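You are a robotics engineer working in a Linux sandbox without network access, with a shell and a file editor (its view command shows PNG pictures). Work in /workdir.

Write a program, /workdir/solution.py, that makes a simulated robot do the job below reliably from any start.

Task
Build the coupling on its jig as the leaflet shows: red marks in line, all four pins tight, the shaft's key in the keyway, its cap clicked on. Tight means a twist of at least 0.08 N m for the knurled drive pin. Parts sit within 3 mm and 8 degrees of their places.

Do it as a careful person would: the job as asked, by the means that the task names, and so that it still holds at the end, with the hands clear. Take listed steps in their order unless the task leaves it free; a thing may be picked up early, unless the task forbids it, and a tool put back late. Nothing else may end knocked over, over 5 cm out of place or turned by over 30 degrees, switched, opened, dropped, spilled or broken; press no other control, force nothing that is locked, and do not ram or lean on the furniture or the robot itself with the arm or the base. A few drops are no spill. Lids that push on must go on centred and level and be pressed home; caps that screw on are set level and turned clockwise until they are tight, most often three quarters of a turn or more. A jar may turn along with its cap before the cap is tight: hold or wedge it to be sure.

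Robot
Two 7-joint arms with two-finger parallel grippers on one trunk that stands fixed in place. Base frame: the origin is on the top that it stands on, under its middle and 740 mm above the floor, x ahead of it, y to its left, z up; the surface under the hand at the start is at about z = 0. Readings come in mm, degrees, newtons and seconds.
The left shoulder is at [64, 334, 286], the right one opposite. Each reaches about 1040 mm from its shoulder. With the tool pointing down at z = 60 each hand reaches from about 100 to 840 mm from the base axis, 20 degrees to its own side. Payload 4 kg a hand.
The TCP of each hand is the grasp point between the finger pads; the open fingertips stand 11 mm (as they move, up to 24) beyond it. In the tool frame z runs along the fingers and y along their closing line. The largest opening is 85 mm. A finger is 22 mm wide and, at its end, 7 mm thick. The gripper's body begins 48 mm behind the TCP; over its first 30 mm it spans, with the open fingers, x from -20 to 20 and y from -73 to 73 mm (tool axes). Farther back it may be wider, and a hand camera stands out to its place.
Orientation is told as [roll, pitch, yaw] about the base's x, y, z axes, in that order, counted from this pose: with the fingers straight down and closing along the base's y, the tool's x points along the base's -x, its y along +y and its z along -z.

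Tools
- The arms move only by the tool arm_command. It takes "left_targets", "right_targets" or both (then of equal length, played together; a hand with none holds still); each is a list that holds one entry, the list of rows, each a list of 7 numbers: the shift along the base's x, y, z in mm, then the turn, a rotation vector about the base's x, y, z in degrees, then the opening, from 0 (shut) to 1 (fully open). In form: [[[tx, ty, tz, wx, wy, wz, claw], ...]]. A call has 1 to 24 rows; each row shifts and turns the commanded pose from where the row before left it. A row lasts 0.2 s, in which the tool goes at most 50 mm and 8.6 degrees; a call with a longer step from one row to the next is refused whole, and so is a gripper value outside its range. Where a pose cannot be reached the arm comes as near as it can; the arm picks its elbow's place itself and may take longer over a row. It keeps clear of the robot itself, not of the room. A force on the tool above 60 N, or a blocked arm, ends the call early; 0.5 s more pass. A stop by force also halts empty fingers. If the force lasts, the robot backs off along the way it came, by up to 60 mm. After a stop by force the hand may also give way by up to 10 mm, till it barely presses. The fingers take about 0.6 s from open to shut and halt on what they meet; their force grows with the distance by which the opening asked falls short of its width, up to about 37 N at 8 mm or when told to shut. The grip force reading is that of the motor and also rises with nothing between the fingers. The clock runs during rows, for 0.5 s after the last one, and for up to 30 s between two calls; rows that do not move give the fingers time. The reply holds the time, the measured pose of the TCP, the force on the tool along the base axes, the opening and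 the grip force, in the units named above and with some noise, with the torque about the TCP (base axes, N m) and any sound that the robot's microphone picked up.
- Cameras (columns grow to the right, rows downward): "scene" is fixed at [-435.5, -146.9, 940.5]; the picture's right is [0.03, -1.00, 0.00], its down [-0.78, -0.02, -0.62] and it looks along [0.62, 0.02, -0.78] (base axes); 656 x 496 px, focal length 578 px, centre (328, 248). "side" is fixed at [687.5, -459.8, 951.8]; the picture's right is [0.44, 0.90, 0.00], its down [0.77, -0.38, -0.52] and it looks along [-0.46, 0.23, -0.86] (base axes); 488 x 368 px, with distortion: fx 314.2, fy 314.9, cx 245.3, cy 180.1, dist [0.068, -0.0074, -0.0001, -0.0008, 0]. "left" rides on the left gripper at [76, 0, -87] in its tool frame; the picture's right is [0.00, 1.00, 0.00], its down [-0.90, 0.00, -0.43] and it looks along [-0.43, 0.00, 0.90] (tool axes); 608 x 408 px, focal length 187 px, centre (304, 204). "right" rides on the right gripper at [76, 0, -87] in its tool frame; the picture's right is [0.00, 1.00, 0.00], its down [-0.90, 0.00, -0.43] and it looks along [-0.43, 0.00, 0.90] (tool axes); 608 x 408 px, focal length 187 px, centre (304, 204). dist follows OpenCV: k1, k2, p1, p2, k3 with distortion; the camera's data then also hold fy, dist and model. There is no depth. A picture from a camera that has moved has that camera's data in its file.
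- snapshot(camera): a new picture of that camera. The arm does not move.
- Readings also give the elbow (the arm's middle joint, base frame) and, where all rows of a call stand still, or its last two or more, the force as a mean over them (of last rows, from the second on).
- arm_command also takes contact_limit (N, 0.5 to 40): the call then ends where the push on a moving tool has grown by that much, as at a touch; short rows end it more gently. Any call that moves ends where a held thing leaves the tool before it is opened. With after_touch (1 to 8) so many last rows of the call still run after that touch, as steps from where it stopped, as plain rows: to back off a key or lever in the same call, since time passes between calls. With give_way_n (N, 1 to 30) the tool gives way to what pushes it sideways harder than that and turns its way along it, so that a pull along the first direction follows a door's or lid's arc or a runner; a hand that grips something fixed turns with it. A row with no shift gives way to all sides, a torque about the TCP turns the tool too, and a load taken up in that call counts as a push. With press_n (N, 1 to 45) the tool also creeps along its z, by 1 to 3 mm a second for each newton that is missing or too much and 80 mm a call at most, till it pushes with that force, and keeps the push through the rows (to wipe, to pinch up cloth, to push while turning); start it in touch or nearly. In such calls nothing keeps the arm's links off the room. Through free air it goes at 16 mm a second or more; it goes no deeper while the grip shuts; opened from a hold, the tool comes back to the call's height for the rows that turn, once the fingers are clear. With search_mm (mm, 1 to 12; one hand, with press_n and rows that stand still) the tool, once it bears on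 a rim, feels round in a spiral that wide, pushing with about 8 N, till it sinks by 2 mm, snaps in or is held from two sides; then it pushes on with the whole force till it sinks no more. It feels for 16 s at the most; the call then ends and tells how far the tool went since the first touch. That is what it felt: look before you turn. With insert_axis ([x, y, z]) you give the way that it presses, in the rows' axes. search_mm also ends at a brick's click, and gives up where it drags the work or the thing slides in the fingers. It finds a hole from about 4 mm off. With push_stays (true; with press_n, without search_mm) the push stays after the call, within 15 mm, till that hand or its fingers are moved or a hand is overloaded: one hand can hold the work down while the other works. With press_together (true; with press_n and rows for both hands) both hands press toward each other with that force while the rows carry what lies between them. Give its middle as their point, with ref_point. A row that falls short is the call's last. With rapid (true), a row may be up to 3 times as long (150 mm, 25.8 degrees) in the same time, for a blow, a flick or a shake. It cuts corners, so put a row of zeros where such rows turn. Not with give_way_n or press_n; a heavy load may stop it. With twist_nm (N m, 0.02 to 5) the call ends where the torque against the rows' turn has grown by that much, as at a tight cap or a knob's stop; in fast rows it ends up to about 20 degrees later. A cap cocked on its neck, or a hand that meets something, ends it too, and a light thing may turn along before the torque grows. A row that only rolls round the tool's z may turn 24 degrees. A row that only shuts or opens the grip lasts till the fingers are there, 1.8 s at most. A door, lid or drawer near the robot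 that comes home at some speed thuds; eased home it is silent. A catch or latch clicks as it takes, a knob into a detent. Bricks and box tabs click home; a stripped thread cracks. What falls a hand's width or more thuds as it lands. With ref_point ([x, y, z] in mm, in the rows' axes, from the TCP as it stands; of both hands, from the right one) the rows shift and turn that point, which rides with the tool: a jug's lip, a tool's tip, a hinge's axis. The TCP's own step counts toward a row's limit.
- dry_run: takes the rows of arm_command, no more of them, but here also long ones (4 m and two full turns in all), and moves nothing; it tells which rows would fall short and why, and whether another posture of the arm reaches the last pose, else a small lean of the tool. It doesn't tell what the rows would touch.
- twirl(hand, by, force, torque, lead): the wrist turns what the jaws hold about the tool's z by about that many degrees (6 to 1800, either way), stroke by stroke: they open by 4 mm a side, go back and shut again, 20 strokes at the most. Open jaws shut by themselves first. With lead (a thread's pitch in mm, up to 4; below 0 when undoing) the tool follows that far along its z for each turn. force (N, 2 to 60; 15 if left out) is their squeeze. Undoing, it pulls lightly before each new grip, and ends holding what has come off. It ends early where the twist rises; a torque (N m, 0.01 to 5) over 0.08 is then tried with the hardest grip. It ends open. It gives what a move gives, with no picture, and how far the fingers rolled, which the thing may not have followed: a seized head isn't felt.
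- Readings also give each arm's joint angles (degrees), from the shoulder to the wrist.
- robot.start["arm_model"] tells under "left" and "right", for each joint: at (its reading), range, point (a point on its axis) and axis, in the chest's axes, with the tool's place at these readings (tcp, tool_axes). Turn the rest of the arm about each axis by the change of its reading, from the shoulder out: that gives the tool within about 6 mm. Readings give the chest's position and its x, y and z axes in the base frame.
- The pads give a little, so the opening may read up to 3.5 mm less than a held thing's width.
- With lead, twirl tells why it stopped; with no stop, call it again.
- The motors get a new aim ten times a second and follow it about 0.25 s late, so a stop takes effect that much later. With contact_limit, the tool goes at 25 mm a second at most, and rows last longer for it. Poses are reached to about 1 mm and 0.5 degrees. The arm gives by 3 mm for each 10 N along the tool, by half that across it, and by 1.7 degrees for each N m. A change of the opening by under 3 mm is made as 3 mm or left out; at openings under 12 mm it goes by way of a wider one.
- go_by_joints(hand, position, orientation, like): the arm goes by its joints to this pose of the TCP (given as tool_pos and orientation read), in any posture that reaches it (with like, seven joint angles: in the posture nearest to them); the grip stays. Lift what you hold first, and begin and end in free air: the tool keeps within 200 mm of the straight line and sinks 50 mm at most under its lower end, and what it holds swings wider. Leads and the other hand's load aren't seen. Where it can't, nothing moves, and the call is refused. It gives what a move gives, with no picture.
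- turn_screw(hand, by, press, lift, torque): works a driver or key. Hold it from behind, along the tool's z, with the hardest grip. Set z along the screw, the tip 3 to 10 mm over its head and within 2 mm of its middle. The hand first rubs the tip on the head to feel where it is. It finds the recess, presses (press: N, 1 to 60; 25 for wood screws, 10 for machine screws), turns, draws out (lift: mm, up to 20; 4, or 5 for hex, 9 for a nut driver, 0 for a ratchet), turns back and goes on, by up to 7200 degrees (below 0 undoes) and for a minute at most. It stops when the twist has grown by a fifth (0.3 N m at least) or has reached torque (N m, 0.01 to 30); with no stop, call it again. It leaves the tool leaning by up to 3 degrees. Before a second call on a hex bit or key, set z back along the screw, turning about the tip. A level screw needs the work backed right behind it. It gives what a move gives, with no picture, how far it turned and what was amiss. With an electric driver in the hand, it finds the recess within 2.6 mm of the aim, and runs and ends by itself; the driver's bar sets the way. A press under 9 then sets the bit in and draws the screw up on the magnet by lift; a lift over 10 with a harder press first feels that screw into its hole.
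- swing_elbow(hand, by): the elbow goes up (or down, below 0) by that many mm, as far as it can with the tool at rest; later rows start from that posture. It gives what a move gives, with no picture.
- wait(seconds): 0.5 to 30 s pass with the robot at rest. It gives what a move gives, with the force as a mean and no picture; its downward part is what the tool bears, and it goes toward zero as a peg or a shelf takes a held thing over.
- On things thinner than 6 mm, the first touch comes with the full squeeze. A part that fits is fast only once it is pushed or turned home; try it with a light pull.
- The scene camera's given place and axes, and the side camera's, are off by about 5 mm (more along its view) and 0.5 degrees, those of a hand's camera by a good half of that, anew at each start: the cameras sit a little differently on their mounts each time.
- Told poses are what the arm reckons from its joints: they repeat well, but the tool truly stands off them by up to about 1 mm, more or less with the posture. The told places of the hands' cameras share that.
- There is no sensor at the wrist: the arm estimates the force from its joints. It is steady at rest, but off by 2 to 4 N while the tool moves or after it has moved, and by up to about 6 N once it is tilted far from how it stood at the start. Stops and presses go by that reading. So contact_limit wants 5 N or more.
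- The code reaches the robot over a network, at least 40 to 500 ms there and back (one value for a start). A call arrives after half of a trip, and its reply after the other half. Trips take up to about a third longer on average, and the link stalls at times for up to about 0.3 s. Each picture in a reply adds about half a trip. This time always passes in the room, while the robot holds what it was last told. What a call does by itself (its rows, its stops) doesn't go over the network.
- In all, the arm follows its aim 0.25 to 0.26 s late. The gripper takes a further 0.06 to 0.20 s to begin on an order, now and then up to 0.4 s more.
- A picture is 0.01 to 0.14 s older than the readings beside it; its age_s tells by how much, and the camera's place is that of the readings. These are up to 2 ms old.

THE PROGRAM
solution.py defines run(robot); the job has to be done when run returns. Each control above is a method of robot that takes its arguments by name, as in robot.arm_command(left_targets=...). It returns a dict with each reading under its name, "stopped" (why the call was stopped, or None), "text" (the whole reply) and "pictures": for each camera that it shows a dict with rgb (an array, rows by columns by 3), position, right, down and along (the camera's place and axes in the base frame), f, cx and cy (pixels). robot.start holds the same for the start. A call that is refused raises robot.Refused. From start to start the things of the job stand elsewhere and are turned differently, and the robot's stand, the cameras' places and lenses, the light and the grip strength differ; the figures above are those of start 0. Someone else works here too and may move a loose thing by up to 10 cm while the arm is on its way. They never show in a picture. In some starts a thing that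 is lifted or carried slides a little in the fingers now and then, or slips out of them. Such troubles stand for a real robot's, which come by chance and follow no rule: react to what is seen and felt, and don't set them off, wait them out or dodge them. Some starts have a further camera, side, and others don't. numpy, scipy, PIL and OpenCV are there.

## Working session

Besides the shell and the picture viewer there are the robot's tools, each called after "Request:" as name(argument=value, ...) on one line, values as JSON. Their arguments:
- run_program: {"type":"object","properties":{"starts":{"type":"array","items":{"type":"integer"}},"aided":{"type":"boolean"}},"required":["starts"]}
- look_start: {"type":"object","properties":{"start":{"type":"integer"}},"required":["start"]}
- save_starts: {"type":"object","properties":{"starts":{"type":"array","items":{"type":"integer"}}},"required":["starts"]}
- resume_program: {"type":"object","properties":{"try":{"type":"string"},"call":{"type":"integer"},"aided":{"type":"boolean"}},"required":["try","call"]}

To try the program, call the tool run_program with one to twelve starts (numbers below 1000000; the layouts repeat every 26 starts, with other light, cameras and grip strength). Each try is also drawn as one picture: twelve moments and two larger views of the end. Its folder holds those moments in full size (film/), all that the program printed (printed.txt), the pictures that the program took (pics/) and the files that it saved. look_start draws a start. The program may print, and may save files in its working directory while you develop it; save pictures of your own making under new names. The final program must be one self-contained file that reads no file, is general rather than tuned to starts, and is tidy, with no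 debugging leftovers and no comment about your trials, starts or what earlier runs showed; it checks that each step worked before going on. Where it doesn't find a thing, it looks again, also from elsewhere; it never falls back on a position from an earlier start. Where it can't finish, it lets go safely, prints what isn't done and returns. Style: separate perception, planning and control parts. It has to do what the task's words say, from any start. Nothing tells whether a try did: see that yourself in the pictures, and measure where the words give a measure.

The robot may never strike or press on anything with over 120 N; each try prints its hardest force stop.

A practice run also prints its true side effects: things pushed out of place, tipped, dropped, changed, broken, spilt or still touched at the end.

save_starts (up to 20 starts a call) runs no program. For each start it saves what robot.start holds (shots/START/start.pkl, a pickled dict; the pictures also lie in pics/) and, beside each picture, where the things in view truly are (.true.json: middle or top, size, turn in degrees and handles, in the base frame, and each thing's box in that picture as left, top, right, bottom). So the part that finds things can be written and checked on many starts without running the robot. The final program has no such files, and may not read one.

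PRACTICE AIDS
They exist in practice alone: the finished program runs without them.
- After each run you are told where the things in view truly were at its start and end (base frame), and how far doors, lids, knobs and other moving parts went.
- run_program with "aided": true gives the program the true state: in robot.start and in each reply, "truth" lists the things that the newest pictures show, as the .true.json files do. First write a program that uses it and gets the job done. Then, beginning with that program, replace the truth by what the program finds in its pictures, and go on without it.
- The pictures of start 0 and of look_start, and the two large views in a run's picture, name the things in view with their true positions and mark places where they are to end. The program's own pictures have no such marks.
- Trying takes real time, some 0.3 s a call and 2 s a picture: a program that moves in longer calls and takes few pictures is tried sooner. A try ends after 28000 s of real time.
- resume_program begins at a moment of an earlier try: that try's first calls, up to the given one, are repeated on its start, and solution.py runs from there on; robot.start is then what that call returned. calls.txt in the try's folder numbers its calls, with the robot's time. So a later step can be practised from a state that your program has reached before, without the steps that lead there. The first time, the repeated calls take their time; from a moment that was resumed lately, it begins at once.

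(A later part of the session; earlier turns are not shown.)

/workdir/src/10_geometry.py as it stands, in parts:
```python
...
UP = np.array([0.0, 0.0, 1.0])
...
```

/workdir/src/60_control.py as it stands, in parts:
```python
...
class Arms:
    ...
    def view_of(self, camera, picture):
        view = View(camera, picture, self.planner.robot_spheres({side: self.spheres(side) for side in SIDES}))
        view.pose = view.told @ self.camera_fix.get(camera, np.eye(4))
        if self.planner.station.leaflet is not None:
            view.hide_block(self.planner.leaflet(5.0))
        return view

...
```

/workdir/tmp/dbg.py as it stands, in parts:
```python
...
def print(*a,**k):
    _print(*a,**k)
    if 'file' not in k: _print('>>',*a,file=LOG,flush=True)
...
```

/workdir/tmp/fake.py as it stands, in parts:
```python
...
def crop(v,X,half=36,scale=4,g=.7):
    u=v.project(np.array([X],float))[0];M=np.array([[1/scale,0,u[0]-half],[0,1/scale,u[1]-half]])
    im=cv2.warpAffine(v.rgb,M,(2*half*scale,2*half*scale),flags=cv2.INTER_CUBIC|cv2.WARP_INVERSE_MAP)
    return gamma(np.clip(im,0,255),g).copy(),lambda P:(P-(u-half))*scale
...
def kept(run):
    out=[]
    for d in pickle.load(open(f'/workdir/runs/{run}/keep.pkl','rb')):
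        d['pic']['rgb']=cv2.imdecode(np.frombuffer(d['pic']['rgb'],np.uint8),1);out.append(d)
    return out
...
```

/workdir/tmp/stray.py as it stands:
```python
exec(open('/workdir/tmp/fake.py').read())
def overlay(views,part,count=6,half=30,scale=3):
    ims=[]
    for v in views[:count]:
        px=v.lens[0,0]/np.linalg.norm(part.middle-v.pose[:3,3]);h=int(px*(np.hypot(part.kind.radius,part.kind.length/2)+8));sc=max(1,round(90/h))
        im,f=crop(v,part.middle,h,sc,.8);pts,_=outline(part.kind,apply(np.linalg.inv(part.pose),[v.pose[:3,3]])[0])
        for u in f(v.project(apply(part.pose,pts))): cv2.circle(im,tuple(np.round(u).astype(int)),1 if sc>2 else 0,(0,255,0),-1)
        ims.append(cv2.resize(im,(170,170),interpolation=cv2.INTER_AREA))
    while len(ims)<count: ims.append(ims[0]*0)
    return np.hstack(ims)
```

```bash
cd /workdir && cat src/50_plan.py src/55_grasp.py
```

```text
def part_solids(part, margin=2.0):
    if 6.0 < part.tilt < 174.0 and part.kind.length > part.kind.radius:
        return [Rod(part.point(z0 + min(r, (z1 - z0) / 2) / 2), part.point(z1 - min(r, (z1 - z0) / 2) / 2), r, margin)
                for r, z0, z1 in part.kind.profile]
    rise = np.sin(np.radians(part.tilt))
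    return [Post(part.middle, r, max(part.point(z0)[2], part.point(z1)[2]) + r * rise, margin) for r, z0, z1 in part.kind.profile]


def part_spheres(kind, in_hand):
    """Spheres in the tool frame that cover a held part."""
    spheres = []
    for radius, z0, z1 in kind.profile:
        if radius > z1 - z0:
            spheres += [(*p, 9.0) for r in (radius - 7, radius / 2) for p in circle(r, (z0 + z1) / 2, int(r / 2.5) + 3)]
        else:
            spheres += [(0, 0, z, radius + 1) for z in np.linspace(z0 + radius / 2, z1 - radius / 2, 4)]
    spheres = np.array(spheres, float)
    return np.column_stack([apply(in_hand, spheres[:, :3]), spheres[:, 3]])


@dataclass
class Reach:
    """One way for an arm to do something: the tool poses in turn, and the posture at the first."""
    side: str
    poses: np.ndarray
    joints: np.ndarray
    cost: float
    index: int


class Planner:
    """Finds postures and paths that keep clear of the room, the parts and the robot itself."""

    POSTURES = grid([0, -20, 20, -42, 42, -65, 65], [0, 1], [0, 1])
    FOLDS = ((-28, 100), (-20, 90), (-10, 80), (8, 72))  # shoulder and elbow angles that keep the hand high and near
    ROOMY = 20.0  # a gap beyond this is as good as any

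    def __init__(self, start, station):
        self.station = station
        self.models = {side: ArmModel(start, side) for side in SIDES}
        self.joints = {side: np.array(start[f"{side}_joint angles"], float) for side in SIDES}
        self.camera_place = {side: apply(np.linalg.inv(self.models[side].forward(self.joints[side])),
                                         [start["pictures"][side]["position"]])[0] for side in SIDES}
        self.rest = {}
        self.random = np.random.default_rng(0)

    # ---- obstacles

    def leaflet(self, margin):
        width, depth, height = LEAFLET
        slope = unit([height, 0, depth])
        return Block(self.station.leaflet, [(*slope, slope[0] * depth / 2), (-1, 0, 0, depth / 2), (0, 0, 1, height),
                                            (0, 0, -1, 0), (0, 1, 0, width / 2), (0, -1, 0, width / 2)], margin)

    def furniture(self):
        station = self.station
        return [self.leaflet(12.0), Block(station.jig, [(1, 0, 0, -station.wall)], 40.0),
                Block(station.jig, [(1, 0, 0, STOCK_DEPTH - station.wall), (0, 0, 1, STOCK_HEIGHT)], 10.0)]

    def known_solids(self, without=()):
        jig = self.station.jig
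        solids = [Post(jig[:3, 3], FLANGE_RADIUS, JIG_TOP, 1.0)]
        solids += [Block.box(jig @ upright((x, y, 0)), *size, 1.5) for x, y, *size in (JIG_PLATE, *RACKS)]
        return solids + [s for part in self.station.parts if part not in without for s in part_solids(part)]

    def bench_solids(self, without=()):
        """What is known to stand on the bench, and the room that parts still to be found may take up."""
        unknown = [HEADROOM, Post(self.station.jig[:3, 3], FLANGE_RADIUS, self.station.coupling_top() + 25.0, 4.0)]
        return self.known_solids(without) + ([] if self.station.surveyed else unknown)

    def arm_solids(self, side, joints):
        model = self.models[side]
        frames = model.frames(joints)
        rods = [Rod(a, b, r, SELF_MARGIN) for (a, b), r in zip(model.links(frames), model.link_radii)]
        wrist, palm, left, right = apply(frames[-1] @ model.tool, [(0, 0, -300), (25, 0, -130), (0, 45, -20), (0, -45, -20)])
        return rods + [Rod(wrist, palm, 55, SELF_MARGIN), Rod(palm, left, 60, SELF_MARGIN), Rod(palm, right, 60, SELF_MARGIN),
                       Rod(palm, palm, 90, SELF_MARGIN)]

    def large_solids(self, side, other_at_rest=True):
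        other = other_side(side)
        joints = self.rest[other] if other_at_rest and other in self.rest else self.joints[other]
        return self.furniture() + MAST + self.arm_solids(other, joints)

    def robot_spheres(self, hands):
        """Spheres that cover the whole robot as it stands, to tell what it hides in a picture."""
        pole = MAST[2]
        spheres = [(*p, 24) for p in np.linspace(pole.a, pole.b, 30)] + [(0, 0, 12, 52), (0, 0, 60, 45)]
        spheres += [(*p, 16) for p in grid(np.linspace(-92, 68, 9), [-19, 0, 19], [103])]
        for side, model in self.models.items():
            frames, hand = model.frames(self.joints[side]), hands[side]
            spheres += [(*p, r) for ends, r in zip(model.links(frames), model.link_radii) for p in np.linspace(*ends, 8)]
            spheres += list(np.column_stack([apply(frames[-1] @ model.tool, hand[:, :3]), hand[:, 3]]))
        return np.array(spheres)

    # ---- gaps

    def hand_gap(self, poses, spheres, solids):
        centres = apply(poses, spheres[:, :3])
        return least_gap(solids, centres, spheres[:, 3])

    def limb_gap(self, side, joints, spheres, large):
        """The gap of the arm's links to large things, and of its hand to its own links."""
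        model = self.models[side]
        frames = model.frames(joints)
        ends = model.links(frames)
        shares = np.linspace(0, 1, 4)[:, None]
        centres = ends[..., 2:, None, 0, :] * (1 - shares) + ends[..., 2:, None, 1, :] * shares
        radii = np.repeat(model.link_radii[2:], len(shares))
        centres = centres.reshape(joints.shape[:-1] + (len(radii), 3))
        gap = np.minimum(least_gap(large, centres, radii), (centres[..., 2] - radii).min(-1) - 80.0)
        hand = apply(frames[-1] @ model.tool, spheres[:, :3])
        for k in range(4):
            own = segment_gap(hand, ends[..., k, None, 0, :], ends[..., k, None, 1, :]) - spheres[:, 3]
            gap = np.minimum(gap, own.min(-1) - model.link_radii[k] - SELF_MARGIN)
        return gap

    # ---- postures

    def reach(self, side, poses, spheres, solids, costs=0.0, limit=40, carried_from=None):
        """Ways to pass the tool poses of each row (n x k x 4 x 4) in one posture, the best first.

        spheres holds the hand's spheres for each of the k poses; carried_from, the postures that a load comes from."""
        model, large = self.models[side], self.large_solids(side)
        wrists = poses[..., :3, 3] - model.hand * poses[..., :3, 2]
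        span = np.linalg.norm(wrists - model.shoulder, axis=-1)
        rows = np.flatnonzero(((span > 245) & (span < model.upper + model.fore - 4)).all(-1))
        costs = np.broadcast_to(costs, len(poses))
        origins = np.broadcast_to(self.joints[side] if carried_from is None else carried_from, (len(poses), 7))
        toll = 1 / 250 if carried_from is None else 1 / 60
        gaps = np.full((len(solids + large) + 1, len(rows)), self.ROOMY)
        for k in reversed(range(poses.shape[1])):
            centres = apply(poses[rows, k], spheres[k][:, :3])
            gaps = np.minimum(gaps, each_gap([FLOOR, *solids, *large], centres, spheres[k][:, 3], self.ROOMY))
            rows, gaps = rows[gaps.min(0) >= 0], gaps[:, gaps.min(0) >= 0]
        costs = costs[rows] + ((1 - gaps[1:] / self.ROOMY) ** 4 + ramp(gaps[1:], 3.0, 0.0)).sum(0)
        order = np.argsort(costs, kind="stable")
        found = []
        for first in range(0, len(order), 60):
            batch = order[first:first + 60]
            joints, cost = self._postures(side, poses[rows[batch]], spheres[-1], large, origins[rows[batch]], toll)
            found += [Reach(side, poses[rows[b]], q, c + costs[b], rows[b])
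                      for b, q, c in zip(batch, joints, cost) if np.isfinite(c)]
            if len(found) >= limit:
                break
        return sorted(found, key=lambda way: way.cost)

    def _postures(self, side, poses, spheres, large, origins, toll):
        model, count = self.models[side], len(self.POSTURES)
        options = np.tile(self.POSTURES, (len(poses), 1))
        row = np.repeat(np.arange(len(poses)), count)
        first, ok = model.inverse(poses[row, 0], *options.T)
        cost = (options[:, 0] / 45) ** 2 + 0.5 * options[:, 1] + 0.3 * options[:, 2]
        cost += toll * np.abs((first - origins[row]) * [1, 1, 1, 1, 1, 1, 0.5]).max(-1)
        alive = np.flatnonzero(ok)
        joints = first[alive]
        for k in range(poses.shape[1]):
            if k:
                joints, ok = model.follow(joints, poses[row[alive], k])
                alive, joints = alive[ok], joints[ok]
            room = np.minimum(model.joint_room(joints) + 4.0 * (joints[:, 3] > 130), np.abs(joints[:, 5]) - 6.0)
            room = np.minimum(room, np.minimum(joints[:, 3] - 6.0, model.joint_room(joints) * 3))
            alive, joints, room = alive[room > 6], joints[room > 6], room[room > 6]
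            gap = self.limb_gap(side, joints, spheres, large)
            cost[alive] += (np.maximum(0, 1 - room / 25) ** 2 * 2 + np.maximum(0, 1 - gap / 40) ** 2 * 2) / poses.shape[1]
            alive, joints = alive[gap >= 0], joints[gap >= 0]
        total = np.full(len(row), np.inf)
        total[alive] = cost[alive]
        best = total.reshape(-1, count).argmin(-1) + count * np.arange(len(poses))
        return first[best], total[best]

    def viewpoint(self, side, target, aim, spheres, heading=None, lean=0.0):
        """The best pose from which the target lies at the aim, a point of the tool frame; or None."""
        options = grid(np.arange(0, 360, 15), np.arange(-45, 61, 15))
        poses = tool_pose((0, 0, 0), *options.T)
        poses[:, :3, 3] = target - apply(poses, [aim])[:, 0]
        costs = ((options[:, 1] - lean) / 20) ** 2
        if heading is not None:
            costs += (wrap(options[:, 0] - heading) / 30) ** 2
        eyes = apply(poses, [self.camera_place[side]])
        lines = eyes + np.linspace(0, 0.95, 12)[:, None] * (target - eyes)
        blockers = [self.leaflet(12.0), *MAST, *(Post(m.base, 47, 330, 10.0) for m in self.models.values())]
        costs += 6.0 * (least_gap(blockers, lines, np.zeros(12)) < -5)
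        ways = self.reach(side, poses[:, None], [spheres], self.bench_solids() + [HEADROOM], costs, limit=12)
        return ways[0] if ways else None

    def choose_rest(self):
        """For each arm a high, folded posture that it can swing to and that points away from the work."""
        spheres, large = hand_spheres(FULL_OPENING), self.furniture() + MAST
        for side, model in self.models.items():
            swings = np.arange(-160, 161, 5.0)
            joints = np.array([[[swing, lean, 0, bend, 0, 100, 0] for swing in swings]
                               for lean, bend in self.FOLDS]) * model.signs
            tool = model.forward(joints)
            gap = np.minimum(self.limb_gap(side, joints, spheres, large), self.hand_gap(tool, spheres, large))
            blocked = np.cumsum(gap < self.ROOMY, axis=1)
            now = np.argmin(np.abs(joints[0, :, 0] - self.joints[side][0]))
            free = (blocked == blocked[:, now, None]) & (gap >= self.ROOMY)
            elbow = model.links(model.frames(joints))[..., 4, 0, :]
            intrusion = sum(np.exp(-np.linalg.norm((point - busy)[..., :2], axis=-1) / 200)
                            for point in (tool[..., :3, 3], elbow)
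                            for busy in (self.station.jig[:3, 3], self.models[other_side(side)].base))
            score = 10 * free + gap / 400 - intrusion - np.abs(swings - swings[now]) / 1500
            self.rest[side] = joints[np.unravel_index(np.argmax(score), score.shape)]


@dataclass
class Grip:
    """One way of holding a part, with the tool poses that hold it so."""
    poses: np.ndarray
    width: float
    cost: float
    firm: bool = True  # good enough to fit the part with


@dataclass
class Transfer:
    part: Part
    seat: Seat
    pick: Reach  # the look, two poses on the way in, the grasp open and shut, two poses on the way up
    place: Reach  # the hover, half way down, the release, two poses on the way out
    start: np.ndarray  # the part's pose that this was planned for
    width: float
    opening: float
    cost: float

    @property
    def side(self):
        return self.pick.side

    @property
    def end(self):
        """The part's pose when the hand lets go of it."""
        return self.place.poses[2] @ np.linalg.inv(self.pick.poses[4]) @ self.start


LOOK_DISTANCE = 60.0
HOVER_HEIGHT = 16.0
LIFT_HEIGHT = 20.0
RELEASE_PLAY = 9.0


def pad_poses(point, depth, width, headings, lean):
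    """Tool poses with level jaws that reach so deep below a point, the pads bearing there as broadly as they can."""
    sine, cosine = abs(np.sin(np.radians(lean))), np.cos(np.radians(lean))
    aside = max(0.0, FINGER_HALF_WIDTH - depth / max(2 * sine, 1e-6))
    back = (depth - (FINGER_HALF_WIDTH - aside) * sine) / cosine
    poses = tool_pose((0, 0, 0), np.asarray(headings, float), lean)
    poses[:, :3, 3] = point - apply(poses, [(-np.sign(lean) * aside, 0.0, fingertip_reach(width) - back)])[:, 0]
    return poses


def standing_grips(part):
    """From above, round whichever end is up."""
    kind, inverted = part.kind, part.tilt > 90.0
    frame = (part.reversed() if inverted else part).pose
    depth = min(kind.grip_depth / 2, 12.0)
    along = kind.length - kind.grip_depth + depth
    width = 2 * kind.radius_at(kind.length - along if inverted else along)
    return [Grip(frame @ pad_poses(along * UP, depth, width, np.arange(0.0, 360.0, 7.5), lean), width, abs(lean) / 8)
            for lean in (0, 12, -12, 25, -24, 38, -38, 50, 62) if width < FULL_OPENING]


def lying_grips(part):
    """Across the part near its top end; then, only to bring it into the open, elsewhere along it or by its ends."""
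    kind, axis = part.kind, part.pose[:3, 2]
    level = make_pose(part.point(0.0), spin(2, azimuth_of(axis)) @ spin(1, part.tilt - 90.0))
    depth, top = min(kind.radius - 2.0, 8.0), max(kind.length - 11.0, kind.length / 2)
    stances = [(0.0, 180, 45), (0.2, 180, 35), (0.5, 180, 55), (0.6, 180, 22), (0.8, 0, -18), (1.0, 0, 0), (1.6, 180, 0),
               (2.0, 0, 22), (2.0, 180, -18), (2.5, 0, 45), (3.0, 0, 60)]
    places = [(0.0, top, depth), (1.0, top + 5.0, depth - 2.0), (2.0, top + 11.0, depth - 2.0)]
    if kind.length > 40.0:
        places += [(2.5, 18.0, 3.0), (3.0, 8.0, 3.0), (3.5, 0.0, 3.0)]
    grips = []
    for place_cost, along, reach in places:
        width = 2 * kind.radius_at(along + FINGER_HALF_WIDTH - 4.0)
        grips += [Grip(level @ pad_poses((along, 0, 0), reach, width, [heading], lean), width, place_cost + cost, place_cost < 1.5)
                  for cost, heading, lean in stances]
    for aside, lean in grid([0, -4, 4, -7, 7], [0, 15, -15, 30, 45]):
        poses = pad_poses((kind.length / 2, aside, 0), 3.0 + abs(lean) / 15, kind.length, [90, -90], lean)
        if abs(aside) < 5.0 or lean == 0:
            grips += [Grip(level @ pose[None], kind.length, 2.0 + abs(aside) / 5 + abs(lean) / 20, False) for pose in poses]
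    return [grip for grip in grips if grip.width < FULL_OPENING]


def grips_for(part):
    return lying_grips(part) if part.lying else standing_grips(part)


def seated_poses(seat, kind, hold):
    """All poses that count as that seat: any turn about the vertical, unless a key or mark fixes it.

    A part that is to lie is rolled so that the hand is above it."""
    part = Part(kind, shifted(seat.pose, seat.short * UP))
    if part.lying:
        part.pose = part.pose @ upright((0, 0, 0), -azimuth_of(-hold[2, :3]))
    turns = np.zeros(1) if kind.keyed and not seat.on_bench else np.arange(0.0, 360.0, 15.0)
    return slid(part.pose, grid([0], [0], turns), upright(part.middle))


class TransferPlanner:
    """Chooses the arm, the grip and the postures that take a part to a seat."""

    PLAYS = ((20.0, 0.0), (12.0, 0.5), (7.0, 1.5), (4.5, 3.0))  # how much wider than the part the jaws open, and its cost
    AWKWARD = 6.5  # a transfer that costs more is better done in two

    def __init__(self, planner):
        self.planner, self.station = planner, planner.station
        self.failed_grasps = []
        self.known_picks = {}

    def lift_height(self, part):
        """How far a part has to rise to be clear of what it lies in or against."""
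        spheres, rises = part_spheres(part.kind, part.pose), LIFT_HEIGHT + np.arange(0.0, 70.0, 5.0)
        gaps = least_gap(self.planner.bench_solids([part]), spheres[:, :3] + rises[:, None, None] * UP, spheres[:, 3])
        return rises[np.argmax(gaps > -2.0)]

    def picks(self, side, part, grip, opening):
        key = side, grip.poses.tobytes(), opening
        if key not in self.known_picks:
            lift = self.lift_height(part)
            poses = np.stack([*(backed_off(grip.poses, d) for d in (LOOK_DISTANCE, 30.0, 12.0, 0.0)), grip.poses,
                              shifted(grip.poses, lift * UP), shifted(grip.poses, (lift + 30.0) * UP)], 1)
            spheres = [hand_spheres(opening)] * 4 + [hand_spheres(grip.width)] * 3
            costs = 4.0 * ramp(np.abs(grip.poses[:, :3, 1] @ part.pose[:3, 0]), 0.25, 0.7) * (part.kind is SHAFT and not part.lying)
            for failed in self.failed_grasps:
                alike = np.abs((grip.poses[:, :3, :3] * failed[:3, :3]).sum(1)).min(-1) > 0.9
                costs += 4.0 * alike * (np.linalg.norm(grip.poses[:, :3, 3] - failed[:3, 3], axis=-1) < 8.0)
            self.known_picks[key] = self.planner.reach(side, poses, spheres, self.planner.bench_solids([part]), costs, limit=60)
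        return self.known_picks[key]

    def places(self, side, part, seat, tools, hold, width, origins):
        hover = seat.entry - seat.short + (LIFT_HEIGHT if seat.on_bench else HOVER_HEIGHT)
        poses = np.stack([shifted(tools, hover * UP), shifted(tools, hover / 2 * UP), tools,
                          backed_off(tools, 20.0), backed_off(tools, 50.0)], 1)
        loaded = np.vstack([hand_spheres(width), part_spheres(part.kind, hold)])
        spheres = [loaded, hand_spheres(width)] + [hand_spheres(width + RELEASE_PLAY)] * 3
        return self.planner.reach(side, poses, spheres, self.planner.bench_solids([part]), 0.0, 60, origins)

    def options(self, part, seat):
        """The transfers in one grip, as a stream in the order of the grips' costs."""
        steepest = 13.0 if not (part.lying or seat.on_bench) else 85.0
        trials = [(grip.cost + cost, grip, play) for grip in grips_for(part)
                  for play, cost in self.PLAYS if grip.firm or Part(part.kind, seat.pose).lying or not part.lying]
        for cost, grip, play in sorted(trials, key=lambda trial: trial[0]):
            holds = np.linalg.inv(grip.poses) @ part.pose
            tool = seated_poses(seat, part.kind, holds[0])[0] @ np.linalg.inv(holds[0])
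            if -tool[2, 2] > np.cos(np.radians(steepest)):
                opening = min(grip.width + play, FULL_OPENING)
                yield cost, [Transfer(part, seat, pick, place, part.pose, grip.width, opening, cost + pick.cost + place.cost)
                             for side in SIDES for pick, place in self._paired(side, part, seat, grip, opening, holds)]

    def _paired(self, side, part, seat, grip, opening, holds):
        picks = self.picks(side, part, grip, opening)
        if not picks:
            return []
        hold = holds[picks[0].index]
        targets = seated_poses(seat, part.kind, hold)
        if len(targets) > 1:
            places = self.places(side, part, seat, targets @ np.linalg.inv(hold), hold, grip.width, picks[0].joints)
            return [(picks[0], place) for place in places[:1]]
        tools = targets[0] @ np.linalg.inv(holds[[pick.index for pick in picks]])
        places = self.places(side, part, seat, tools, hold, grip.width, [pick.joints for pick in picks])
        return [(picks[place.index], place) for place in places]

    def direct(self, part, seat):
        """The best transfer in one grip, or None."""
        best = None
        for cost, transfers in self.options(part, seat):
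            best = cheapest([best, *transfers])
            if best and best.cost < cost + 2.4:
                break
        return best

    def free_spots(self, part):
        """Clear places on the bench, those that suit both arms first."""
        planner, jig = self.planner, self.station.jig
        spots = apply(jig, grid(np.arange(-200, 201, 20), np.arange(-400, 401, 20), [0]))
        solids = planner.bench_solids([part]) + planner.furniture() + MAST
        room = least_gap(solids, spots[:, None] + 5 * UP, np.zeros(1), 200.0) - max(part.kind.radius, 25.0)
        spans = np.array([np.linalg.norm(spots - model.base, axis=1) for model in planner.models.values()])
        costs = (((spans - 470) / 200) ** 4).sum(0) + 3 * np.maximum(0, 1 - room / 60) ** 2
        costs += np.linalg.norm(spots - part.middle, axis=1) / 300.0
        chosen = []
        for k in np.argsort(costs):
            if room[k] > 15 and spans[:, k].min() > 150 and all(np.linalg.norm(spots[k] - s) > 70 for s in chosen):
                chosen.append(spots[k])
        return chosen[:10]

    def staged(self, part, seat, most):
        """A transfer to a spot on the bench from which the part goes to its seat, each costing less than most; or None."""
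        for spot in self.free_spots(part):
            first = self.direct(part, Seat(resting_pose(part.kind, spot, 0.0), on_bench=True))
            if first and first.cost < most:
                part.pose = first.end
                second = self.direct(part, seat)
                part.pose = first.start
                if second and second.cost < most:
                    return first
        return None

    def laid_down(self, part):
        """A transfer that lays the part on its side in the open, or None."""
        seats = (Seat(lying_pose(part.kind, spot + part.kind.radius * UP, 0.0), on_bench=True) for spot in self.free_spots(part))
        return next(filter(None, (self.direct(part, seat) for seat in seats)), None)

    def either_end(self, part, plan):
        """What a plan gives for the part, or for it end for end where that makes no difference."""
        transfer = plan(part)
        if part.kind.reversible and part.lying and (transfer is None or transfer.cost > self.AWKWARD):
            part.pose = part.reversed().pose
            transfer = cheapest([transfer, plan(part)])
            part.pose = transfer.start if transfer else part.pose
        return transfer

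    def hemmed_in(self, part):
        """Whether the hand would find no room at the part once the flange and the pins are on the jig."""
        station, listed = self.station, self.station.parts
        station.parts = [Part(kind, seat_on(station.jig, kind, place).pose) for kind in (FLANGE, PIN)
                         for place in station.free_places(kind)]
        self.known_picks = {}
        room = any(self.picks(side, part, grip, grip.width + 12.0) for grip in grips_for(part) for side in SIDES)
        station.parts, self.known_picks = listed, {}
        return not room

    def choose(self, parts, seat, ready):
        """How one of the parts gets to the seat, or at least nearer to it; None if there is no way."""
        self.known_picks = {}
        strays = [part for part in parts if not ready(part)]
        best = cheapest(self.direct(part, seat) for part in parts if ready(part))
        if best and best.cost < self.AWKWARD and not strays:
            return best
        most = best.cost - 2.0 if best and not strays else np.inf
        plans = [(part, lambda p: self.staged(p, seat, most)) for part in strays or parts]
        plans += [(part, self.laid_down) for part in strays if part.kind not in (FLANGE, PIN)]
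        return next(filter(None, (self.either_end(part, plan) for part, plan in plans)), best)


def cheapest(ways):
    return min(filter(None, ways), key=lambda way: way.cost, default=None)
```

```bash
cd /workdir && cat src/52_path.py src/60_control.py
```

```text
class PathSearch:
    """Finds straight joint moves that lead an arm to a posture. A load is kept low and away from the jig where that can be done."""

    STOP_COST = 20.0  # a stop on the way counts as so many degrees of joint motion
    LEG_HEIGHTS = (14.0, 14.0, 14.0, 25.0, 42.0, 60.0, 80.0, 105.0)

    def __init__(self, planner, side, start, goal, hand, load, clearance):
        self.planner, self.side, self.model = planner, side, planner.models[side]
        self.ends = np.array([start, goal])
        self.load, self.spheres, self.clearance = load, np.vstack([hand, load]), clearance
        self.large = planner.large_solids(side, other_at_rest=False)
        self.solids = planner.bench_solids() + self.large + [FLOOR]
        self.end_tools = self.model.forward(self.ends)
        self.end_gaps = np.minimum(self._gaps(self.ends, self.end_tools), 10.0)

    def find(self):
        """The postures to go to in turn, or None."""
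        if not len(self.load) and np.isfinite(self._leg_costs(self.ends[:1], self.ends[1:])[0]):
            return self._in_short_legs(self.ends)
        for spread, count, lowered in ((12.0, 80, 600), (25.0, 200, 150), (45.0, 400, 0)):
            vias = [self._scattered(count, spread), *map(self._withdrawn, self.ends)]
            if len(self.load) and lowered:
                vias.append(self._lowered(lowered, 4.0 * spread))
            vias = np.vstack(vias)
            vias = vias[(self.model.joint_room(vias) > 6) & (np.abs(vias[:, 5]) > 12) & (vias[:, 3] > 15)]
            route = self._cheapest_route(np.vstack([self.ends, vias[self._clear(vias)]]))
            if route is not None:
                return self._in_short_legs(route)
        return None

    def _gaps(self, joints, tools):
        gaps = np.minimum(self.planner.hand_gap(tools, self.spheres, self.solids),
                          self.planner.limb_gap(self.side, joints, self.spheres, self.large))
        return np.where(tools[..., 2, 2] < -0.05, gaps, -1.0)

    def _clear(self, joints):
        """Whether postures keep the clearance; near its ends a path needs no more than these have."""
        tools = self.model.forward(joints)
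        away = np.linalg.norm(tools[..., None, :3, 3] - self.end_tools[:, :3, 3], axis=-1)
        return self._gaps(joints, tools) >= np.minimum(self.clearance, (self.end_gaps - 3.0 + 0.12 * away).min(-1))

    def _load_place(self, tools):
        """Where the load's middle is over the bench, with the height of its lowest point."""
        centres = apply(tools, self.load[:, :3])
        return np.concatenate([centres[..., :2].mean(-2), (centres[..., 2:] - self.load[:, 3:]).min(-2)], -1)

    def _hazard(self, joints):
        """How bad it would be if the load fell from each posture; 1 for an empty hand."""
        if not len(self.load):
            return np.ones(joints.shape[:-1])
        place = self._load_place(self.model.forward(joints))
        from_jig = np.linalg.norm(place[..., :2] - self.planner.station.jig[:2, 3], axis=-1)
        return np.maximum(place[..., 2] / 15.0, 1.0) + 5.0 * ramp(from_jig, 130.0, 60.0)

    def _lengths(self, a, b):
        shifts = self.model.forward(a)[..., :3, 3] - self.model.forward(b)[..., :3, 3]
        return self.STOP_COST + np.abs(a - b).max(-1) + 0.2 * np.linalg.norm(shifts, axis=-1)

    def _leg_costs(self, a, b):
        ok = np.ones(len(a), bool)
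        steps = np.abs((b - a) * [1, 1, 1, 1, 0.6, 0.6, 0.3]).max(-1) / 1.0 + 2
        for most in (5, 15, 400):
            if ok.any():
                ok[ok] = self._clear(np.linspace(a[ok], b[ok], int(min(most, steps[ok].max())))).all(0)
        return np.where(ok, self._lengths(a, b) * self._hazard(np.linspace(a, b, 7)).mean(0), np.inf)

    def _cheapest_route(self, nodes):
        """Searches on guessed costs, and works out the true ones only for the legs that look best."""
        hazard = self._hazard(nodes)
        costs = self._lengths(nodes[:, None], nodes[None]) * (hazard[:, None] + hazard) / 2
        known = np.eye(len(nodes), dtype=bool)
        for turn in range(40):
            if turn == 39:
                costs[~known] = np.inf
            (outward, inward), (_, onward) = dijkstra(costs, indices=[0, 1], return_predecessors=True)
            if not np.isfinite(inward[0]):
                return None
            route = [0]
            while route[-1] != 1:
                route.append(onward[route[-1]])
            if known[route[:-1], route[1:]].all():
                return nodes[route]
            through = np.where(known, np.inf, outward[:, None] + costs + inward)
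            a, b = np.unravel_index(np.argsort(through, axis=None)[:60], through.shape)
            costs[a, b] = costs[b, a] = self._leg_costs(nodes[a], nodes[b])
            known[a, b] = known[b, a] = True

    def _between(self, count):
        shares = self.planner.random.choice([0.0, 0.25, 0.5, 0.75, 1.0, 1.0], (count, 1))
        return shares, self.ends[0] + shares * (self.ends[1] - self.ends[0])

    def _scattered(self, count, spread):
        _, joints = self._between(count)
        return joints + self.planner.random.normal(0, spread, joints.shape) * [1, 0.7, 0.7, 0.7, 0.5, 0.7, 0.5]

    def _lowered(self, count, spread):
        """Postures about the direct way that hold the load a little over the bench or over what stands on it."""
        random, (first, last) = self.planner.random, self._load_place(self.end_tools)
        shares, joints = self._between(count)
        places = first + np.clip(shares + random.normal(0, 0.3, shares.shape), 0, 1) * (last - first)
        places += random.normal(0, 1, places.shape) * spread * random.choice([0.1, 1.0, 1.7], shares.shape)
        places[:, 2] = random.choice([*self.LEG_HEIGHTS, first[2], last[2], last[2]], len(places))
        tools = self.model.forward(joints)
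        for share in (0.5, 1.0):
            joints, ok = self.model.follow(joints, shifted(tools, share * (places - self._load_place(tools))))
        return joints[ok]

    def _withdrawn(self, joints):
        """Postures near this one with the tool raised or the arm folded."""
        postures = [[joints[0], lean, 0, bend, 0, np.copysign(100, joints[5]), joints[6]] for lean, bend in Planner.FOLDS]
        pose = self.model.forward(joints)
        for height in (25, 50, 75, 100, 150, 200, 250, 300):
            joints, ok = self.model.follow(joints, shifted(pose, height * UP))
            postures += [joints] if ok else []
        return np.array(postures)

    def _in_short_legs(self, postures):
        """Splits legs until each keeps near its chord, as go_by_joints demands."""
        legs = []
        for a, b in zip(postures, postures[1:]):
            places = self.model.forward(np.linspace(a, b, 13))[:, :3, 3]
            sink = places[[0, -1], 2].min() - places[:, 2].min()
            if sink > 25 or segment_gap(places, places[0], places[-1]).max() > 110:
                legs += self._in_short_legs([a, (a + b) / 2, b])
            elif np.abs(b - a).max() > 0.2:
                legs.append(b)
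        return legs


# ======================================================================================
# Control
# ======================================================================================

class Trouble(Exception):
    """A step did not go as planned."""


class Arms:
    """Moves the arms, keeps their last readings and takes pictures."""

    def __init__(self, robot, planner):
        self.robot, self.planner = robot, planner
        self.reading = robot.start
        self.opening = {side: FULL_OPENING for side in SIDES}
        self.load = {side: np.zeros((0, 4)) for side in SIDES}
        self.resting = set()
        self.sounds = []
        self.camera_fix = {side: np.eye(4) for side in SIDES}

    def call(self, control, **arguments):
        self.reading = getattr(self.robot, control)(**arguments)
        self.sounds += [line for line in self.reading["text"].splitlines() if line.startswith("heard")]
        for side in SIDES:
            self.planner.joints[side] = np.array(self.reading[f"{side}_joint angles"], float)
        return self.reading

    def pose(self, side):
        axes = Rotation.from_euler("xyz", self.reading[f"{side}_orientation"], degrees=True).as_matrix()
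        return make_pose(self.reading[f"{side}_tool_pos"], axes @ TOOL_DOWN)

    def width(self, side):
        return self.reading[f"{side}_grip_width"]

    def spheres(self, side):
        return np.vstack([hand_spheres(self.width(side)), self.load[side]])

    def view_of(self, camera, picture):
        view = View(camera, picture, self.planner.robot_spheres({side: self.spheres(side) for side in SIDES}))
        view.pose = view.told @ self.camera_fix.get(camera, np.eye(4))
        if self.planner.station.leaflet is not None:
            view.hide_block(self.planner.leaflet(5.0))
        return view

    def look(self, camera):
        return self.view_of(camera, self.robot.snapshot(camera=camera)["pictures"][camera])

    def rows(self, side, steps, **options):
        """Plays steps of (shift, turn); tells why they were stopped, if they were."""
        claw = self.opening[side] / FULL_OPENING
        rows = [[*map(float, step), claw] for step in steps]
        for first in range(0, len(rows), 24):
            if self.call("arm_command", **{f"{side}_targets": [rows[first:first + 24]]}, **options)["stopped"]:
                break
        return self.reading["stopped"]

    def move(self, side, target, speed=100.0, **options):
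        """A straight move that starts and ends gently."""
        pose = self.pose(side)
        step = np.concatenate([target[:3, 3] - pose[:3, 3], turn_between(pose, target)])
        count = int(max(np.linalg.norm(step[:3]) / (0.2 * speed), np.linalg.norm(step[3:]) / 5.0)) + 2
        shares = np.linspace(0, 1, count + 1)
        shares = np.diff(shares - 0.5 * np.sin(2 * np.pi * shares) / (2 * np.pi))
        return self.rows(side, [*(shares[:, None] * step), np.zeros(6)], **options)

    def settle(self, side, target):
        """Takes out what is left between the tool and a pose that it has just gone to."""
        pose = self.pose(side)
        shift, turn = target[:3, 3] - pose[:3, 3], turn_between(pose, target)
        if np.linalg.norm(shift) > 0.6 or np.linalg.norm(turn) > 0.5:
            self.move(side, target, 25.0)

    def feel_toward(self, side, target, speed=25.0, limit=7.0):
        """Goes toward a pose until something is touched; tells how far short of it the tool is.

        The force reading drifts while the arm moves, so a first stop is tried once more."""
        for _ in range(2):
            self.move(side, target, speed, contact_limit=limit)
            short = np.linalg.norm(target[:3, 3] - self.pose(side)[:3, 3])
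            if short < 2.5 or self.width(side) < 2.0:
                break
        return short

    def set_opening(self, side, opening):
        self.opening[side] = float(np.clip(opening, 0.0, FULL_OPENING))
        self.rows(side, np.zeros((2, 6)))

    def find_way(self, side, start, goal):
        """The postures that lead from one to another with the most clearance to be had, or None."""
        hand, load = hand_spheres(self.width(side)), self.load[side]
        searches = (PathSearch(self.planner, side, start, goal, hand, load, clearance).find()
                    for clearance in ((9.0, 4.0) if len(load) else (20.0, 10.0, 4.0)))
        return next((path for path in searches if path is not None), None)

    def travel(self, side, goal, path=None):
        """Takes the arm through free air to a posture, the other arm having made room."""
        self.rest(other_side(side))
        self.resting.discard(side)
        self._travel_alone(side, goal, path)

    def rest(self, side):
        if side not in self.resting:
            self._travel_alone(side, self.planner.rest[side])
            self.resting.add(side)

    def _travel_alone(self, side, goal, path=None):
        for _ in range(3):
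            path = path or self.find_way(side, self.planner.joints[side], goal)
            if path is not None and all(self._swing(side, joints) for joints in path):
                return
            path = None
        raise Trouble(f"no clear way for the {side} arm")

    def _swing(self, side, joints, halvings=3):
        """One straight joint move, taken in halves where the robot refuses it whole."""
        pose = self.planner.models[side].forward(joints)
        angles = Rotation.from_matrix(pose[:3, :3] @ TOOL_DOWN).as_euler("xyz", degrees=True)
        try:
            self.call("go_by_joints", hand=side, position=pose[:3, 3].tolist(), orientation=angles.tolist(),
                      like=joints.tolist())
        except self.robot.Refused:
            middle = (self.planner.joints[side] + joints) / 2
            return halvings > 0 and all(self._swing(side, goal, halvings - 1) for goal in (middle, joints))
        if self.reading["stopped"]:
            raise Trouble(f"the {side} arm was stopped on its way: {self.reading['stopped']}")
        return True
```

```bash
cd /workdir && ls runs | tr '\n' ' ' ; echo; grep -l "left the tool" runs/*/log.txt runs/*/printed.txt 2>/dev/null | tr '\n' ' '; echo; for f in $(grep -l "left the tool" runs/01[5-9]*/log.txt runs/020*/log.txt); do echo == $f; grep -B3 "left the tool" $f | grep -v ">>" | cut -c1-170; done | head -120
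```

```text
003_start0 004_start0 005_start0 006_start0 006_start14 007_start0 007_start14 008_start17 008_start22 008_start24 008_start3 008_start6 008_start9 009_start0 010_start0 011_start0 012_start0 013_start0 014_start0 015_start0 016_start0 017_start0 017_start1 017_start2 017_start3 018_start10 018_start2 018_start4 018_start5 018_start6 018_start7 018_start8 018_start9 019_start4 019_start7 019_start8 020_start11 020_start12 020_start13 020_start9 
runs/017_start0/log.txt runs/017_start3/log.txt runs/018_start10/log.txt runs/018_start4/log.txt runs/018_start8/log.txt runs/019_start4/log.txt runs/020_start11/log.txt runs/011_start0/printed.txt runs/019_start4/printed.txt runs/020_start11/printed.txt 
== runs/017_start0/log.txt
     in hand shut true-believed [1.  1.4 0.3] tilt 90 90 yaw 
   195 474.9 move arm_c r  [509.5, -505.4, 97.2] [2.4, -1.0, -2.5] 17.5 
  REFUSED go_by_joints it found no way there; nothing moved
   196 477.8 <genexpr> go_by r  [492.7, -442.1, 111.3] [1.6, -1.7, -2.0] 0.0 ['stopped (right hand): the held thing left the tool; the commanded pose is now the measured'
--
   285 709.6 set_opening arm_c r  [190.8, -117.1, 28.8] [4.0, 2.0, 1.3] 17.2 
   286 look right _probe
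     in hand shut true-believed [ 2.3  0.5 -3.3] tilt 102 99 yaw 
   287 711.6 move arm_c r  [191.1, -116.3, 98.7] [2.9, 2.4, -1.0] 0.0 ['stopped in row 6 (right hand): the held thing left the tool; the commanded pose is now the']
== runs/017_start3/log.txt
   169 look left _probe
     in hand shut true-believed [-0.1 -0.3  0. ] tilt 0 0 yaw 0
   170 377.2 move arm_c l  [228.2, 84.5, 107.3] [-0.8, -0.3, -4.9] 41.5 
   171 380.8 <genexpr> go_by l  [232.7, 53.1, 117.8] [-0.6, -1.1, -1.3] 0.0 ['stopped (left hand): the held thing left the tool; the commanded pose is now the measured ']
--
   236 554.0 set_opening arm_c r  [369.2, -499.4, 28.8] [0.8, 1.4, 0.5] 17.3 
   237 look right _probe
     in hand shut true-believed [ 0.3  0.3 -0.6] tilt 90 90 yaw 
   238 555.6 move arm_c r  [370.2, -499.0, 86.0] [0.6, 0.2, -0.1] 0.0 ['stopped in row 4 (right hand): the held thing left the tool; the commanded pose is now the']
== runs/018_start10/log.txt
   81 look left _probe
     in hand shut true-believed [-0.4  0.2  0. ] tilt 0 0 yaw 
   82 216.7 move arm_c l  [378.0, -126.3, 107.5] [-1.0, 0.6, 0.5] 21.3 
   83 218.6 <genexpr> go_by l  [305.8, -191.7, 142.9] [-0.3, 0.6, -0.2] 0.0 ['stopped (left hand): the held thing left the tool; the commanded pose is now the measured ']
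== runs/018_start4/log.txt
   236 look right _probe
     in hand shut true-believed [-0.1  0.5 -0.5] tilt 90 90 yaw 
   237 581.4 move arm_c r  [446.7, -382.8, 98.9] [2.4, -0.7, -3.0] 17.0 
   238 586.4 <genexpr> go_by r  [406.5, -424.0, 84.8] [1.9, -1.0, -1.1] 0.0 ['stopped (right hand): the held thing left the tool; the commanded pose is now the measured']
--
     in hand shut true-believed [ 1.2  0.1 -0.5] tilt 90 90 yaw 
   337 836.0 move arm_c l  [356.8, -272.1, 100.4] [-1.0, -0.6, -1.9] 11.5 
   338 841.1 <genexpr> go_by l  [358.9, -110.4, 93.5] [-1.9, -1.1, -2.5] 11.5 
   339 843.2 <genexpr> go_by l  [341.7, 49.3, 99.5] [-1.6, -1.1, -1.3] 0.0 ['stopped (left hand): the held thing left the tool; the commanded pose is now the measured ']
--
   482 1577.1 set_opening arm_c l  [128.8, -213.0, 74.5] [-1.9, -0.2, 0.7] 20.0 
   483 look left _probe
     in hand shut true-believed [ 1.5  0.2 -0.1] tilt 0 0 yaw -3
   484 1579.4 move arm_c l  [128.1, -213.6, 144.7] [0.1, -1.1, -1.8] 0.0 ['stopped in row 6 (left hand): the held thing left the tool; the commanded pose is now the ']
== runs/018_start8/log.txt
   190 look right _probe
     in hand shut true-believed [ 2.   0.1 -1.2] tilt 89 90 yaw 
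   191 430.8 move arm_c r  [335.1, -475.9, 98.7] [-1.2, 0.0, -1.2] 17.3 
   192 435.1 <genexpr> go_by r  [357.9, -672.4, 81.3] [-0.4, 1.7, -0.2] 0.0 ['stopped (right hand): the held thing left the tool; the commanded pose is now the measured']
--
   241 look right _probe
     in hand shut true-believed [-0.1 -1.1 -0.7] tilt 90 90 yaw 
   242 553.6 move arm_c r  [343.8, -666.9, 97.8] [0.5, 0.7, -1.8] 17.3 
   243 555.2 <genexpr> go_by r  [346.6, -657.0, 98.1] [-0.4, 0.2, 0.3] 0.0 ['stopped (right hand): the held thing left the tool; the commanded pose is now the measured']
--
     in hand shut true-believed [-1.3  0.1  0. ] tilt 1 0 yaw 
   484 1534.6 move arm_c l  [107.6, -173.7, 98.6] [0.0, 0.6, 1.0] 25.3 
   485 1538.5 <genexpr> go_by l  [144.0, -160.7, 136.5] [0.2, 0.6, -0.6] 25.3 
   486 1539.9 <genexpr> go_by l  [201.7, -199.7, 186.0] [-0.6, 0.1, 0.2] 0.0 ['stopped (left hand): the held thing left the tool; the commanded pose is now the measured '
== runs/019_start4/log.txt
   261 637.7 move arm_c l {'contact_limit': 7.0} [357.1, -272.8, 30.1] [-1.5, -0.5, -0.3] 31.4 
   262 639.3 set_opening arm_c l  [357.2, -273.0, 30.3] [-1.1, -0.7, -0.2] 11.5 
   263 641.8 move arm_c l  [356.8, -272.1, 50.3] [-1.6, -0.7, -2.5] 11.5 
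   264 643.5 <genexpr> go_by l  [370.1, -231.3, 52.7] [-1.1, 0.0, -0.5] 0.0 ['stopped (left hand): the held thing left the tool; the commanded pose is now the measured ']
   265 644.8 carry_out wait r {'seconds': 0.5} [-199.5, -591.5, 447.4] [-0.1, -3.2, -2.8] 26.3 
   266 646.1 set_opening arm_c l  [368.4, -232.7, 52.3] [-1.7, -0.5, -1.4] 10.0 
   267 647.9 move arm_c l  [367.9, -232.4, 102.3] [-0.9, 0.2, -1.1] 10.0 
--
   333 837.4 move arm_c r  [319.4, -84.6, 48.9] [0.7, -1.6, -3.1] 17.0 
   334 841.7 <genexpr> go_by r  [325.1, -110.9, 52.5] [-0.1, -1.5, 0.3] 17.0 
   335 844.3 <genexpr> go_by r  [319.5, -56.3, 67.7] [-0.4, -0.1, -1.1] 17.0 
   336 846.6 <genexpr> go_by r  [311.4, -86.8, 73.4] [1.0, 1.1, 1.6] 0.0 ['stopped (right hand): the held thing left the tool; the commanded pose is now the measured']
   337 847.9 carry_out wait r {'seconds': 0.5} [311.7, -87.0, 73.5] [1.0, 1.2, 1.5] 0.0 
   338 849.3 set_opening arm_c r  [311.7, -87.0, 73.5] [1.1, 1.1, 1.6] 10.0 
   339 851.1 move arm_c r  [315.3, -41.5, 95.0] [1.5, 0.1, -0.3] 10.0 
--
   413 1049.0 move arm_c r  [257.9, -465.9, 28.5] [-1.2, -1.6, -2.4] 36.6 
   414 1050.6 set_opening arm_c r  [257.9, -466.0, 28.5] [0.4, -1.5, -2.7] 17.0 
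   415 1052.9 move arm_c r  [257.9, -466.4, 48.8] [0.0, -0.3, -2.2] 17.0 
   416 1055.2 <genexpr> go_by r  [336.5, -357.0, 45.1] [0.1, -2.2, -1.8] 0.0 ['stopped (right hand): the held thing left the tool; the commanded pose is now the measured'
   417 1056.5 carry_out wait r {'seconds': 0.5} [335.7, -359.0, 45.0] [-0.4, -1.6, -2.0] 0.0 
   418 1057.9 set_opening arm_c r  [335.7, -359.0, 45.0] [-0.4, -1.6, -2.1] 10.0 
   419 1059.7 move arm_c r  [351.7, -350.3, 92.1] [1.7, -1.7, 0.0] 10.0 
== runs/020_start11/log.txt
   166 426.1 set_opening arm_c r  [285.1, 16.9, 30.4] [-1.2, 1.5, 2.6] 21.1 
   167 428.1 move arm_c r  [284.9, 16.2, 50.1] [-1.3, 1.3, 2.4] 21.1 
   168 430.9 <genexpr> go_by r  [295.9, 22.1, 44.1] [-0.5, 2.1, 2.0] 21.1 
   169 433.0 <genexpr> go_by r  [303.9, 21.3, 45.0] [-0.5, 2.2, 1.4] 0.0 ['stopped (right hand): the held thing left the tool; the commanded pose is now the measured']
   170 434.1 carry_out wait r {'seconds': 0.5} [303.5, 21.4, 44.5] [-0.2, 2.7, 1.9] 0.0 
   171 435.3 set_opening arm_c r  [303.3, 21.0, 45.4] [-0.5, 2.4, 0.9] 10.1 
   172 436.9 move arm_c r  [274.8, 37.5, 83.1] [0.6, 3.1, 2.3] 10.1 
```

```bash
cd /workdir && sed -n 1,75p src/40_arm.py | head -5; grep -n "def least_gap" -A22 src/40_arm.py; grep -n "class Post" -A16 src/40_arm.py; grep -n "^FLOOR\|^HEADROOM" src/*.py; grep -h "stray\|>>" runs/020_start12/log.txt | cut -c1-200 | head -40
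```

```text
# ======================================================================================
# Planning: the robot's shape and kinematics, obstacles, paths and grasps
# ======================================================================================

86:def least_gap(solids, centres, radii, cap=40.0):
87-    return each_gap(solids, centres, radii, cap).min(0, initial=cap)
88-
89-
90-FLOOR = Block(np.eye(4), [(0, 0, 1, 0)], 0.5)
91-HEADROOM = Block(np.eye(4), [(0, 0, 1, SHAFT.length)], 4.0)  # no loose part stands higher
92-SELF_MARGIN = 15.0
93-MAST = [Post((0, 0), 52, 50, 8.0),
94-        Block.box(upright((-12, 0, 0)), 190, 68, 114, SELF_MARGIN),
95-        Rod((0, 0, 110), (-150, 0, 680), 24, SELF_MARGIN),
96-        Rod((-150, 0, 700), (-150, 0, 900), 100, SELF_MARGIN)]
97-
98-
99-class ArmModel:
100-    """Kinematics and rough shape of one arm; all methods take many postures at once."""
101-
102-    JOINT_AXES = (2, 1, 2, 1, 2, 1, 2)
103-    # Links as (joints before it, both ends as (sideways, up) in the stretched arm, radius).
104-    LINKS = ((0, (0, 0), (0, 200), 47), (1, (-22, 286), (32, 286), 50), (2, (32, 300), (12, 470), 46),
105-             (3, (12, 470), (32, 690), 46), (3, (-22, 706), (32, 706), 50), (4, (-20, 720), (0, 880), 42),
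106-             (5, (0, 880), (-15, 1010), 37), (5, (-20, 1021), (20, 1021), 40))
107-
108-    def __init__(self, start, side):
46:class Post:
47-    """An upright cylinder."""
48-
49-    def __init__(self, centre, radius, top, margin):
50-        self.centre, self.radius, self.top = np.array(centre[:2], float), radius + margin, top + margin
51-
52-    def gap(self, points):
53-        side = np.hypot(points[..., 0] - self.centre[0], points[..., 1] - self.centre[1]) - self.radius
54-        above = points[..., 2] - self.top
55-        return np.where((side > 0) & (above > 0), np.hypot(side, above), np.maximum(side, above))
56-
57-
58-def segment_gap(points, a, b):
59-    along = b - a
60-    t = ((points - a) * along).sum(-1) / np.maximum((along * along).sum(-1), 1e-9)
61-    return np.linalg.norm(points - a - np.clip(t, 0, 1)[..., None] * along, axis=-1)
62-
src/40_arm.py:90:FLOOR = Block(np.eye(4), [(0, 0, 1, 0)], 0.5)
src/40_arm.py:91:HEADROOM = Block(np.eye(4), [(0, 0, 1, SHAFT.length)], 4.0)  # no loose part stands higher
>> put in bush 1: INJECTED drop at [ 420. -248.   98.] tilt 0 from jig 88
     stray bush at [ 511.1 -153.2   26. ] [95, 97, 99, 101] sure 0.66 [ 512.9 -152.9   12.1] err [0.9 0.1 0.1] tilt 1/0 1s
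>> The bush was found again.
>> put in bush 2: INJECTED drop at [ 489. -289.   32.] tilt 0 from jig 158
     stray bush at [ 490.3 -290.8   26. ] [146, 148, 151, 154] sure 0.67 [ 489.4 -289.4   12.8] err [-0.6  0.6  0.8] tilt 1/0 1s
>> The bush was found again.
>> put in bush 2: INJECTED drop at [ 417. -283.   90.] tilt 0 from jig 87
     stray bush at [ 385.9 -335.8   26. ] [187, 189, 192, 195] sure 0.65 [ 387.4 -337.    12.9] err [-0.6  1.   0.9] tilt 1/180 1s
>> The bush was found again.
>> put in the spigot: the hand did not get hold of the spigot
>> put in the spigot: INJECTED drop at [ 332. -261.   95.] tilt 0 from jig 2
     stray spigot at [ 342.1 -343.4   26. ] [304, 307, 310, 313] sure 0.14 [ 337.8 -340.     1.4] err [ -1.2 -76.  -69.6] tilt 60/74 1s
     stray spigot at [ 414.1 -274.4   26. ] [316, 319, 322, 325] sure 0.07 [ 385.1 -261.5   47.8] err [ 46.1   2.5 -23.2] tilt 30/74 1s
     stray spigot at [ 387.1 -391.4   26. ] [328, 330, 333, 336] sure 0.29 [ 385.4 -393.2    5.8] err [  46.4 -129.2  -65.2] tilt 83/74 1s
>> The spigot was found again.
>> put in the spigot: no way to bring a spigot to its place
     stray spigot at [ 341.9 -343.7   26. ] [354, 357, 360, 363] sure 0.14 [ 337.3 -340.6    6.8] err [ -1.7 -76.6 -64.2] tilt 79/74 1s
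     stray spigot at [ 497.9 -502.7   26. ] [366, 368, 371, 374] sure 0.18 [ 496.9 -506.    16.1] err [ 157.9 -242.   -54.9] tilt 87/74 1s
>> The spigot was found again.
>> put in the spigot: no way to bring a spigot to its place
     stray spigot at [ 501.4 -501.5   26. ] [384, 386, 389, 392] sure 0.19 [ 500.9 -503.4   16.2] err [ 161.9 -239.4  -54.8] tilt 86/74 1s
>> The spigot was found again.
>> put in the spigot: no way to bring a spigot to its place
     stray spigot at [ 343.4 -342.9   26. ] [402, 405, 408, 411] sure 0.14 [ 339.9 -340.9    0.4] err [  0.9 -76.9 -70.6] tilt 55/74 1s
     stray spigot at [ 499.4 -501.9   26. ] [414, 416, 419, 422] sure 0.21 [ 498.2 -505.5   13.7] err [ 159.2 -241.5  -57.3] tilt 80/74 1s
>> The spigot was found again.
>> put in the spigot: no way to bring a spigot to its place
>> Not done: put in the spigot; put on the spacer; put on the flange, red marks in line; put in pin 1; put in pin 2; put in pin 3; put in pin 4; tighten pin 1; tighten pin 2; tighten pin 3; tighten pi
```

```bash
cd /workdir && cp -r src src_020 && cat tmp/lib.py | head -20; cat > tmp/t26.py <<'E'
exec(open('/workdir/tmp/stray.py').read())
ims=[]
for run in ('020_start12','020_start13'):
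    K=[d for d in kept(run) if d['by']=='look_from']
    j=K[-1]['jig'][:3,3]
    sel=[d for d in K if np.linalg.norm(d['tool'][:2,3]-j[:2])<60 and any('spigot' in t['name'] and t['centre'][2]>60 for t in d['truth']) and len([p for p in d['parts'] if p[2]])==4][:4]
    print(run,[d['n'] for d in sel],[t for t in sel[0]['truth'] if 'spigot' in t['name']][0])
    row=[]
    for d in sel:
        v,st=view_of(d);row.append(crop(v,j+70*UP,72,2,1.0)[0])
    ims.append(np.hstack(row))
cv2.imwrite('tmp/o.png',np.vstack(ims)[...,::-1].astype(np.uint8))
E
python3 tmp/t26.py
```

```text
import sys,glob,time; sys.path.insert(0,'/workdir')
from util import *
for _f in sorted(glob.glob('/workdir/src/[0-8]*.py')): exec(compile(open(_f).read(),_f,'exec'))
np.set_printoptions(precision=2,suppress=True,linewidth=170)
020_start12 [280, 282, 284, 286] {'name': 'centring spigot', 'centre': [339.0, -264.0, 71.0], 'size': [20.0, 20.0, 34.0], 'yaw': 76.0, 'tilt': 74, 'foot_top_z': [55.0, 87.0]}
020_start13 [462, 464, 466, 468] {'name': 'centring spigot', 'centre': [346.0, -258.0, 72.0], 'size': [20.0, 20.0, 34.0], 'yaw': 111.0, 'tilt': 89, 'foot_top_z': [58.0, 86.0]}
```

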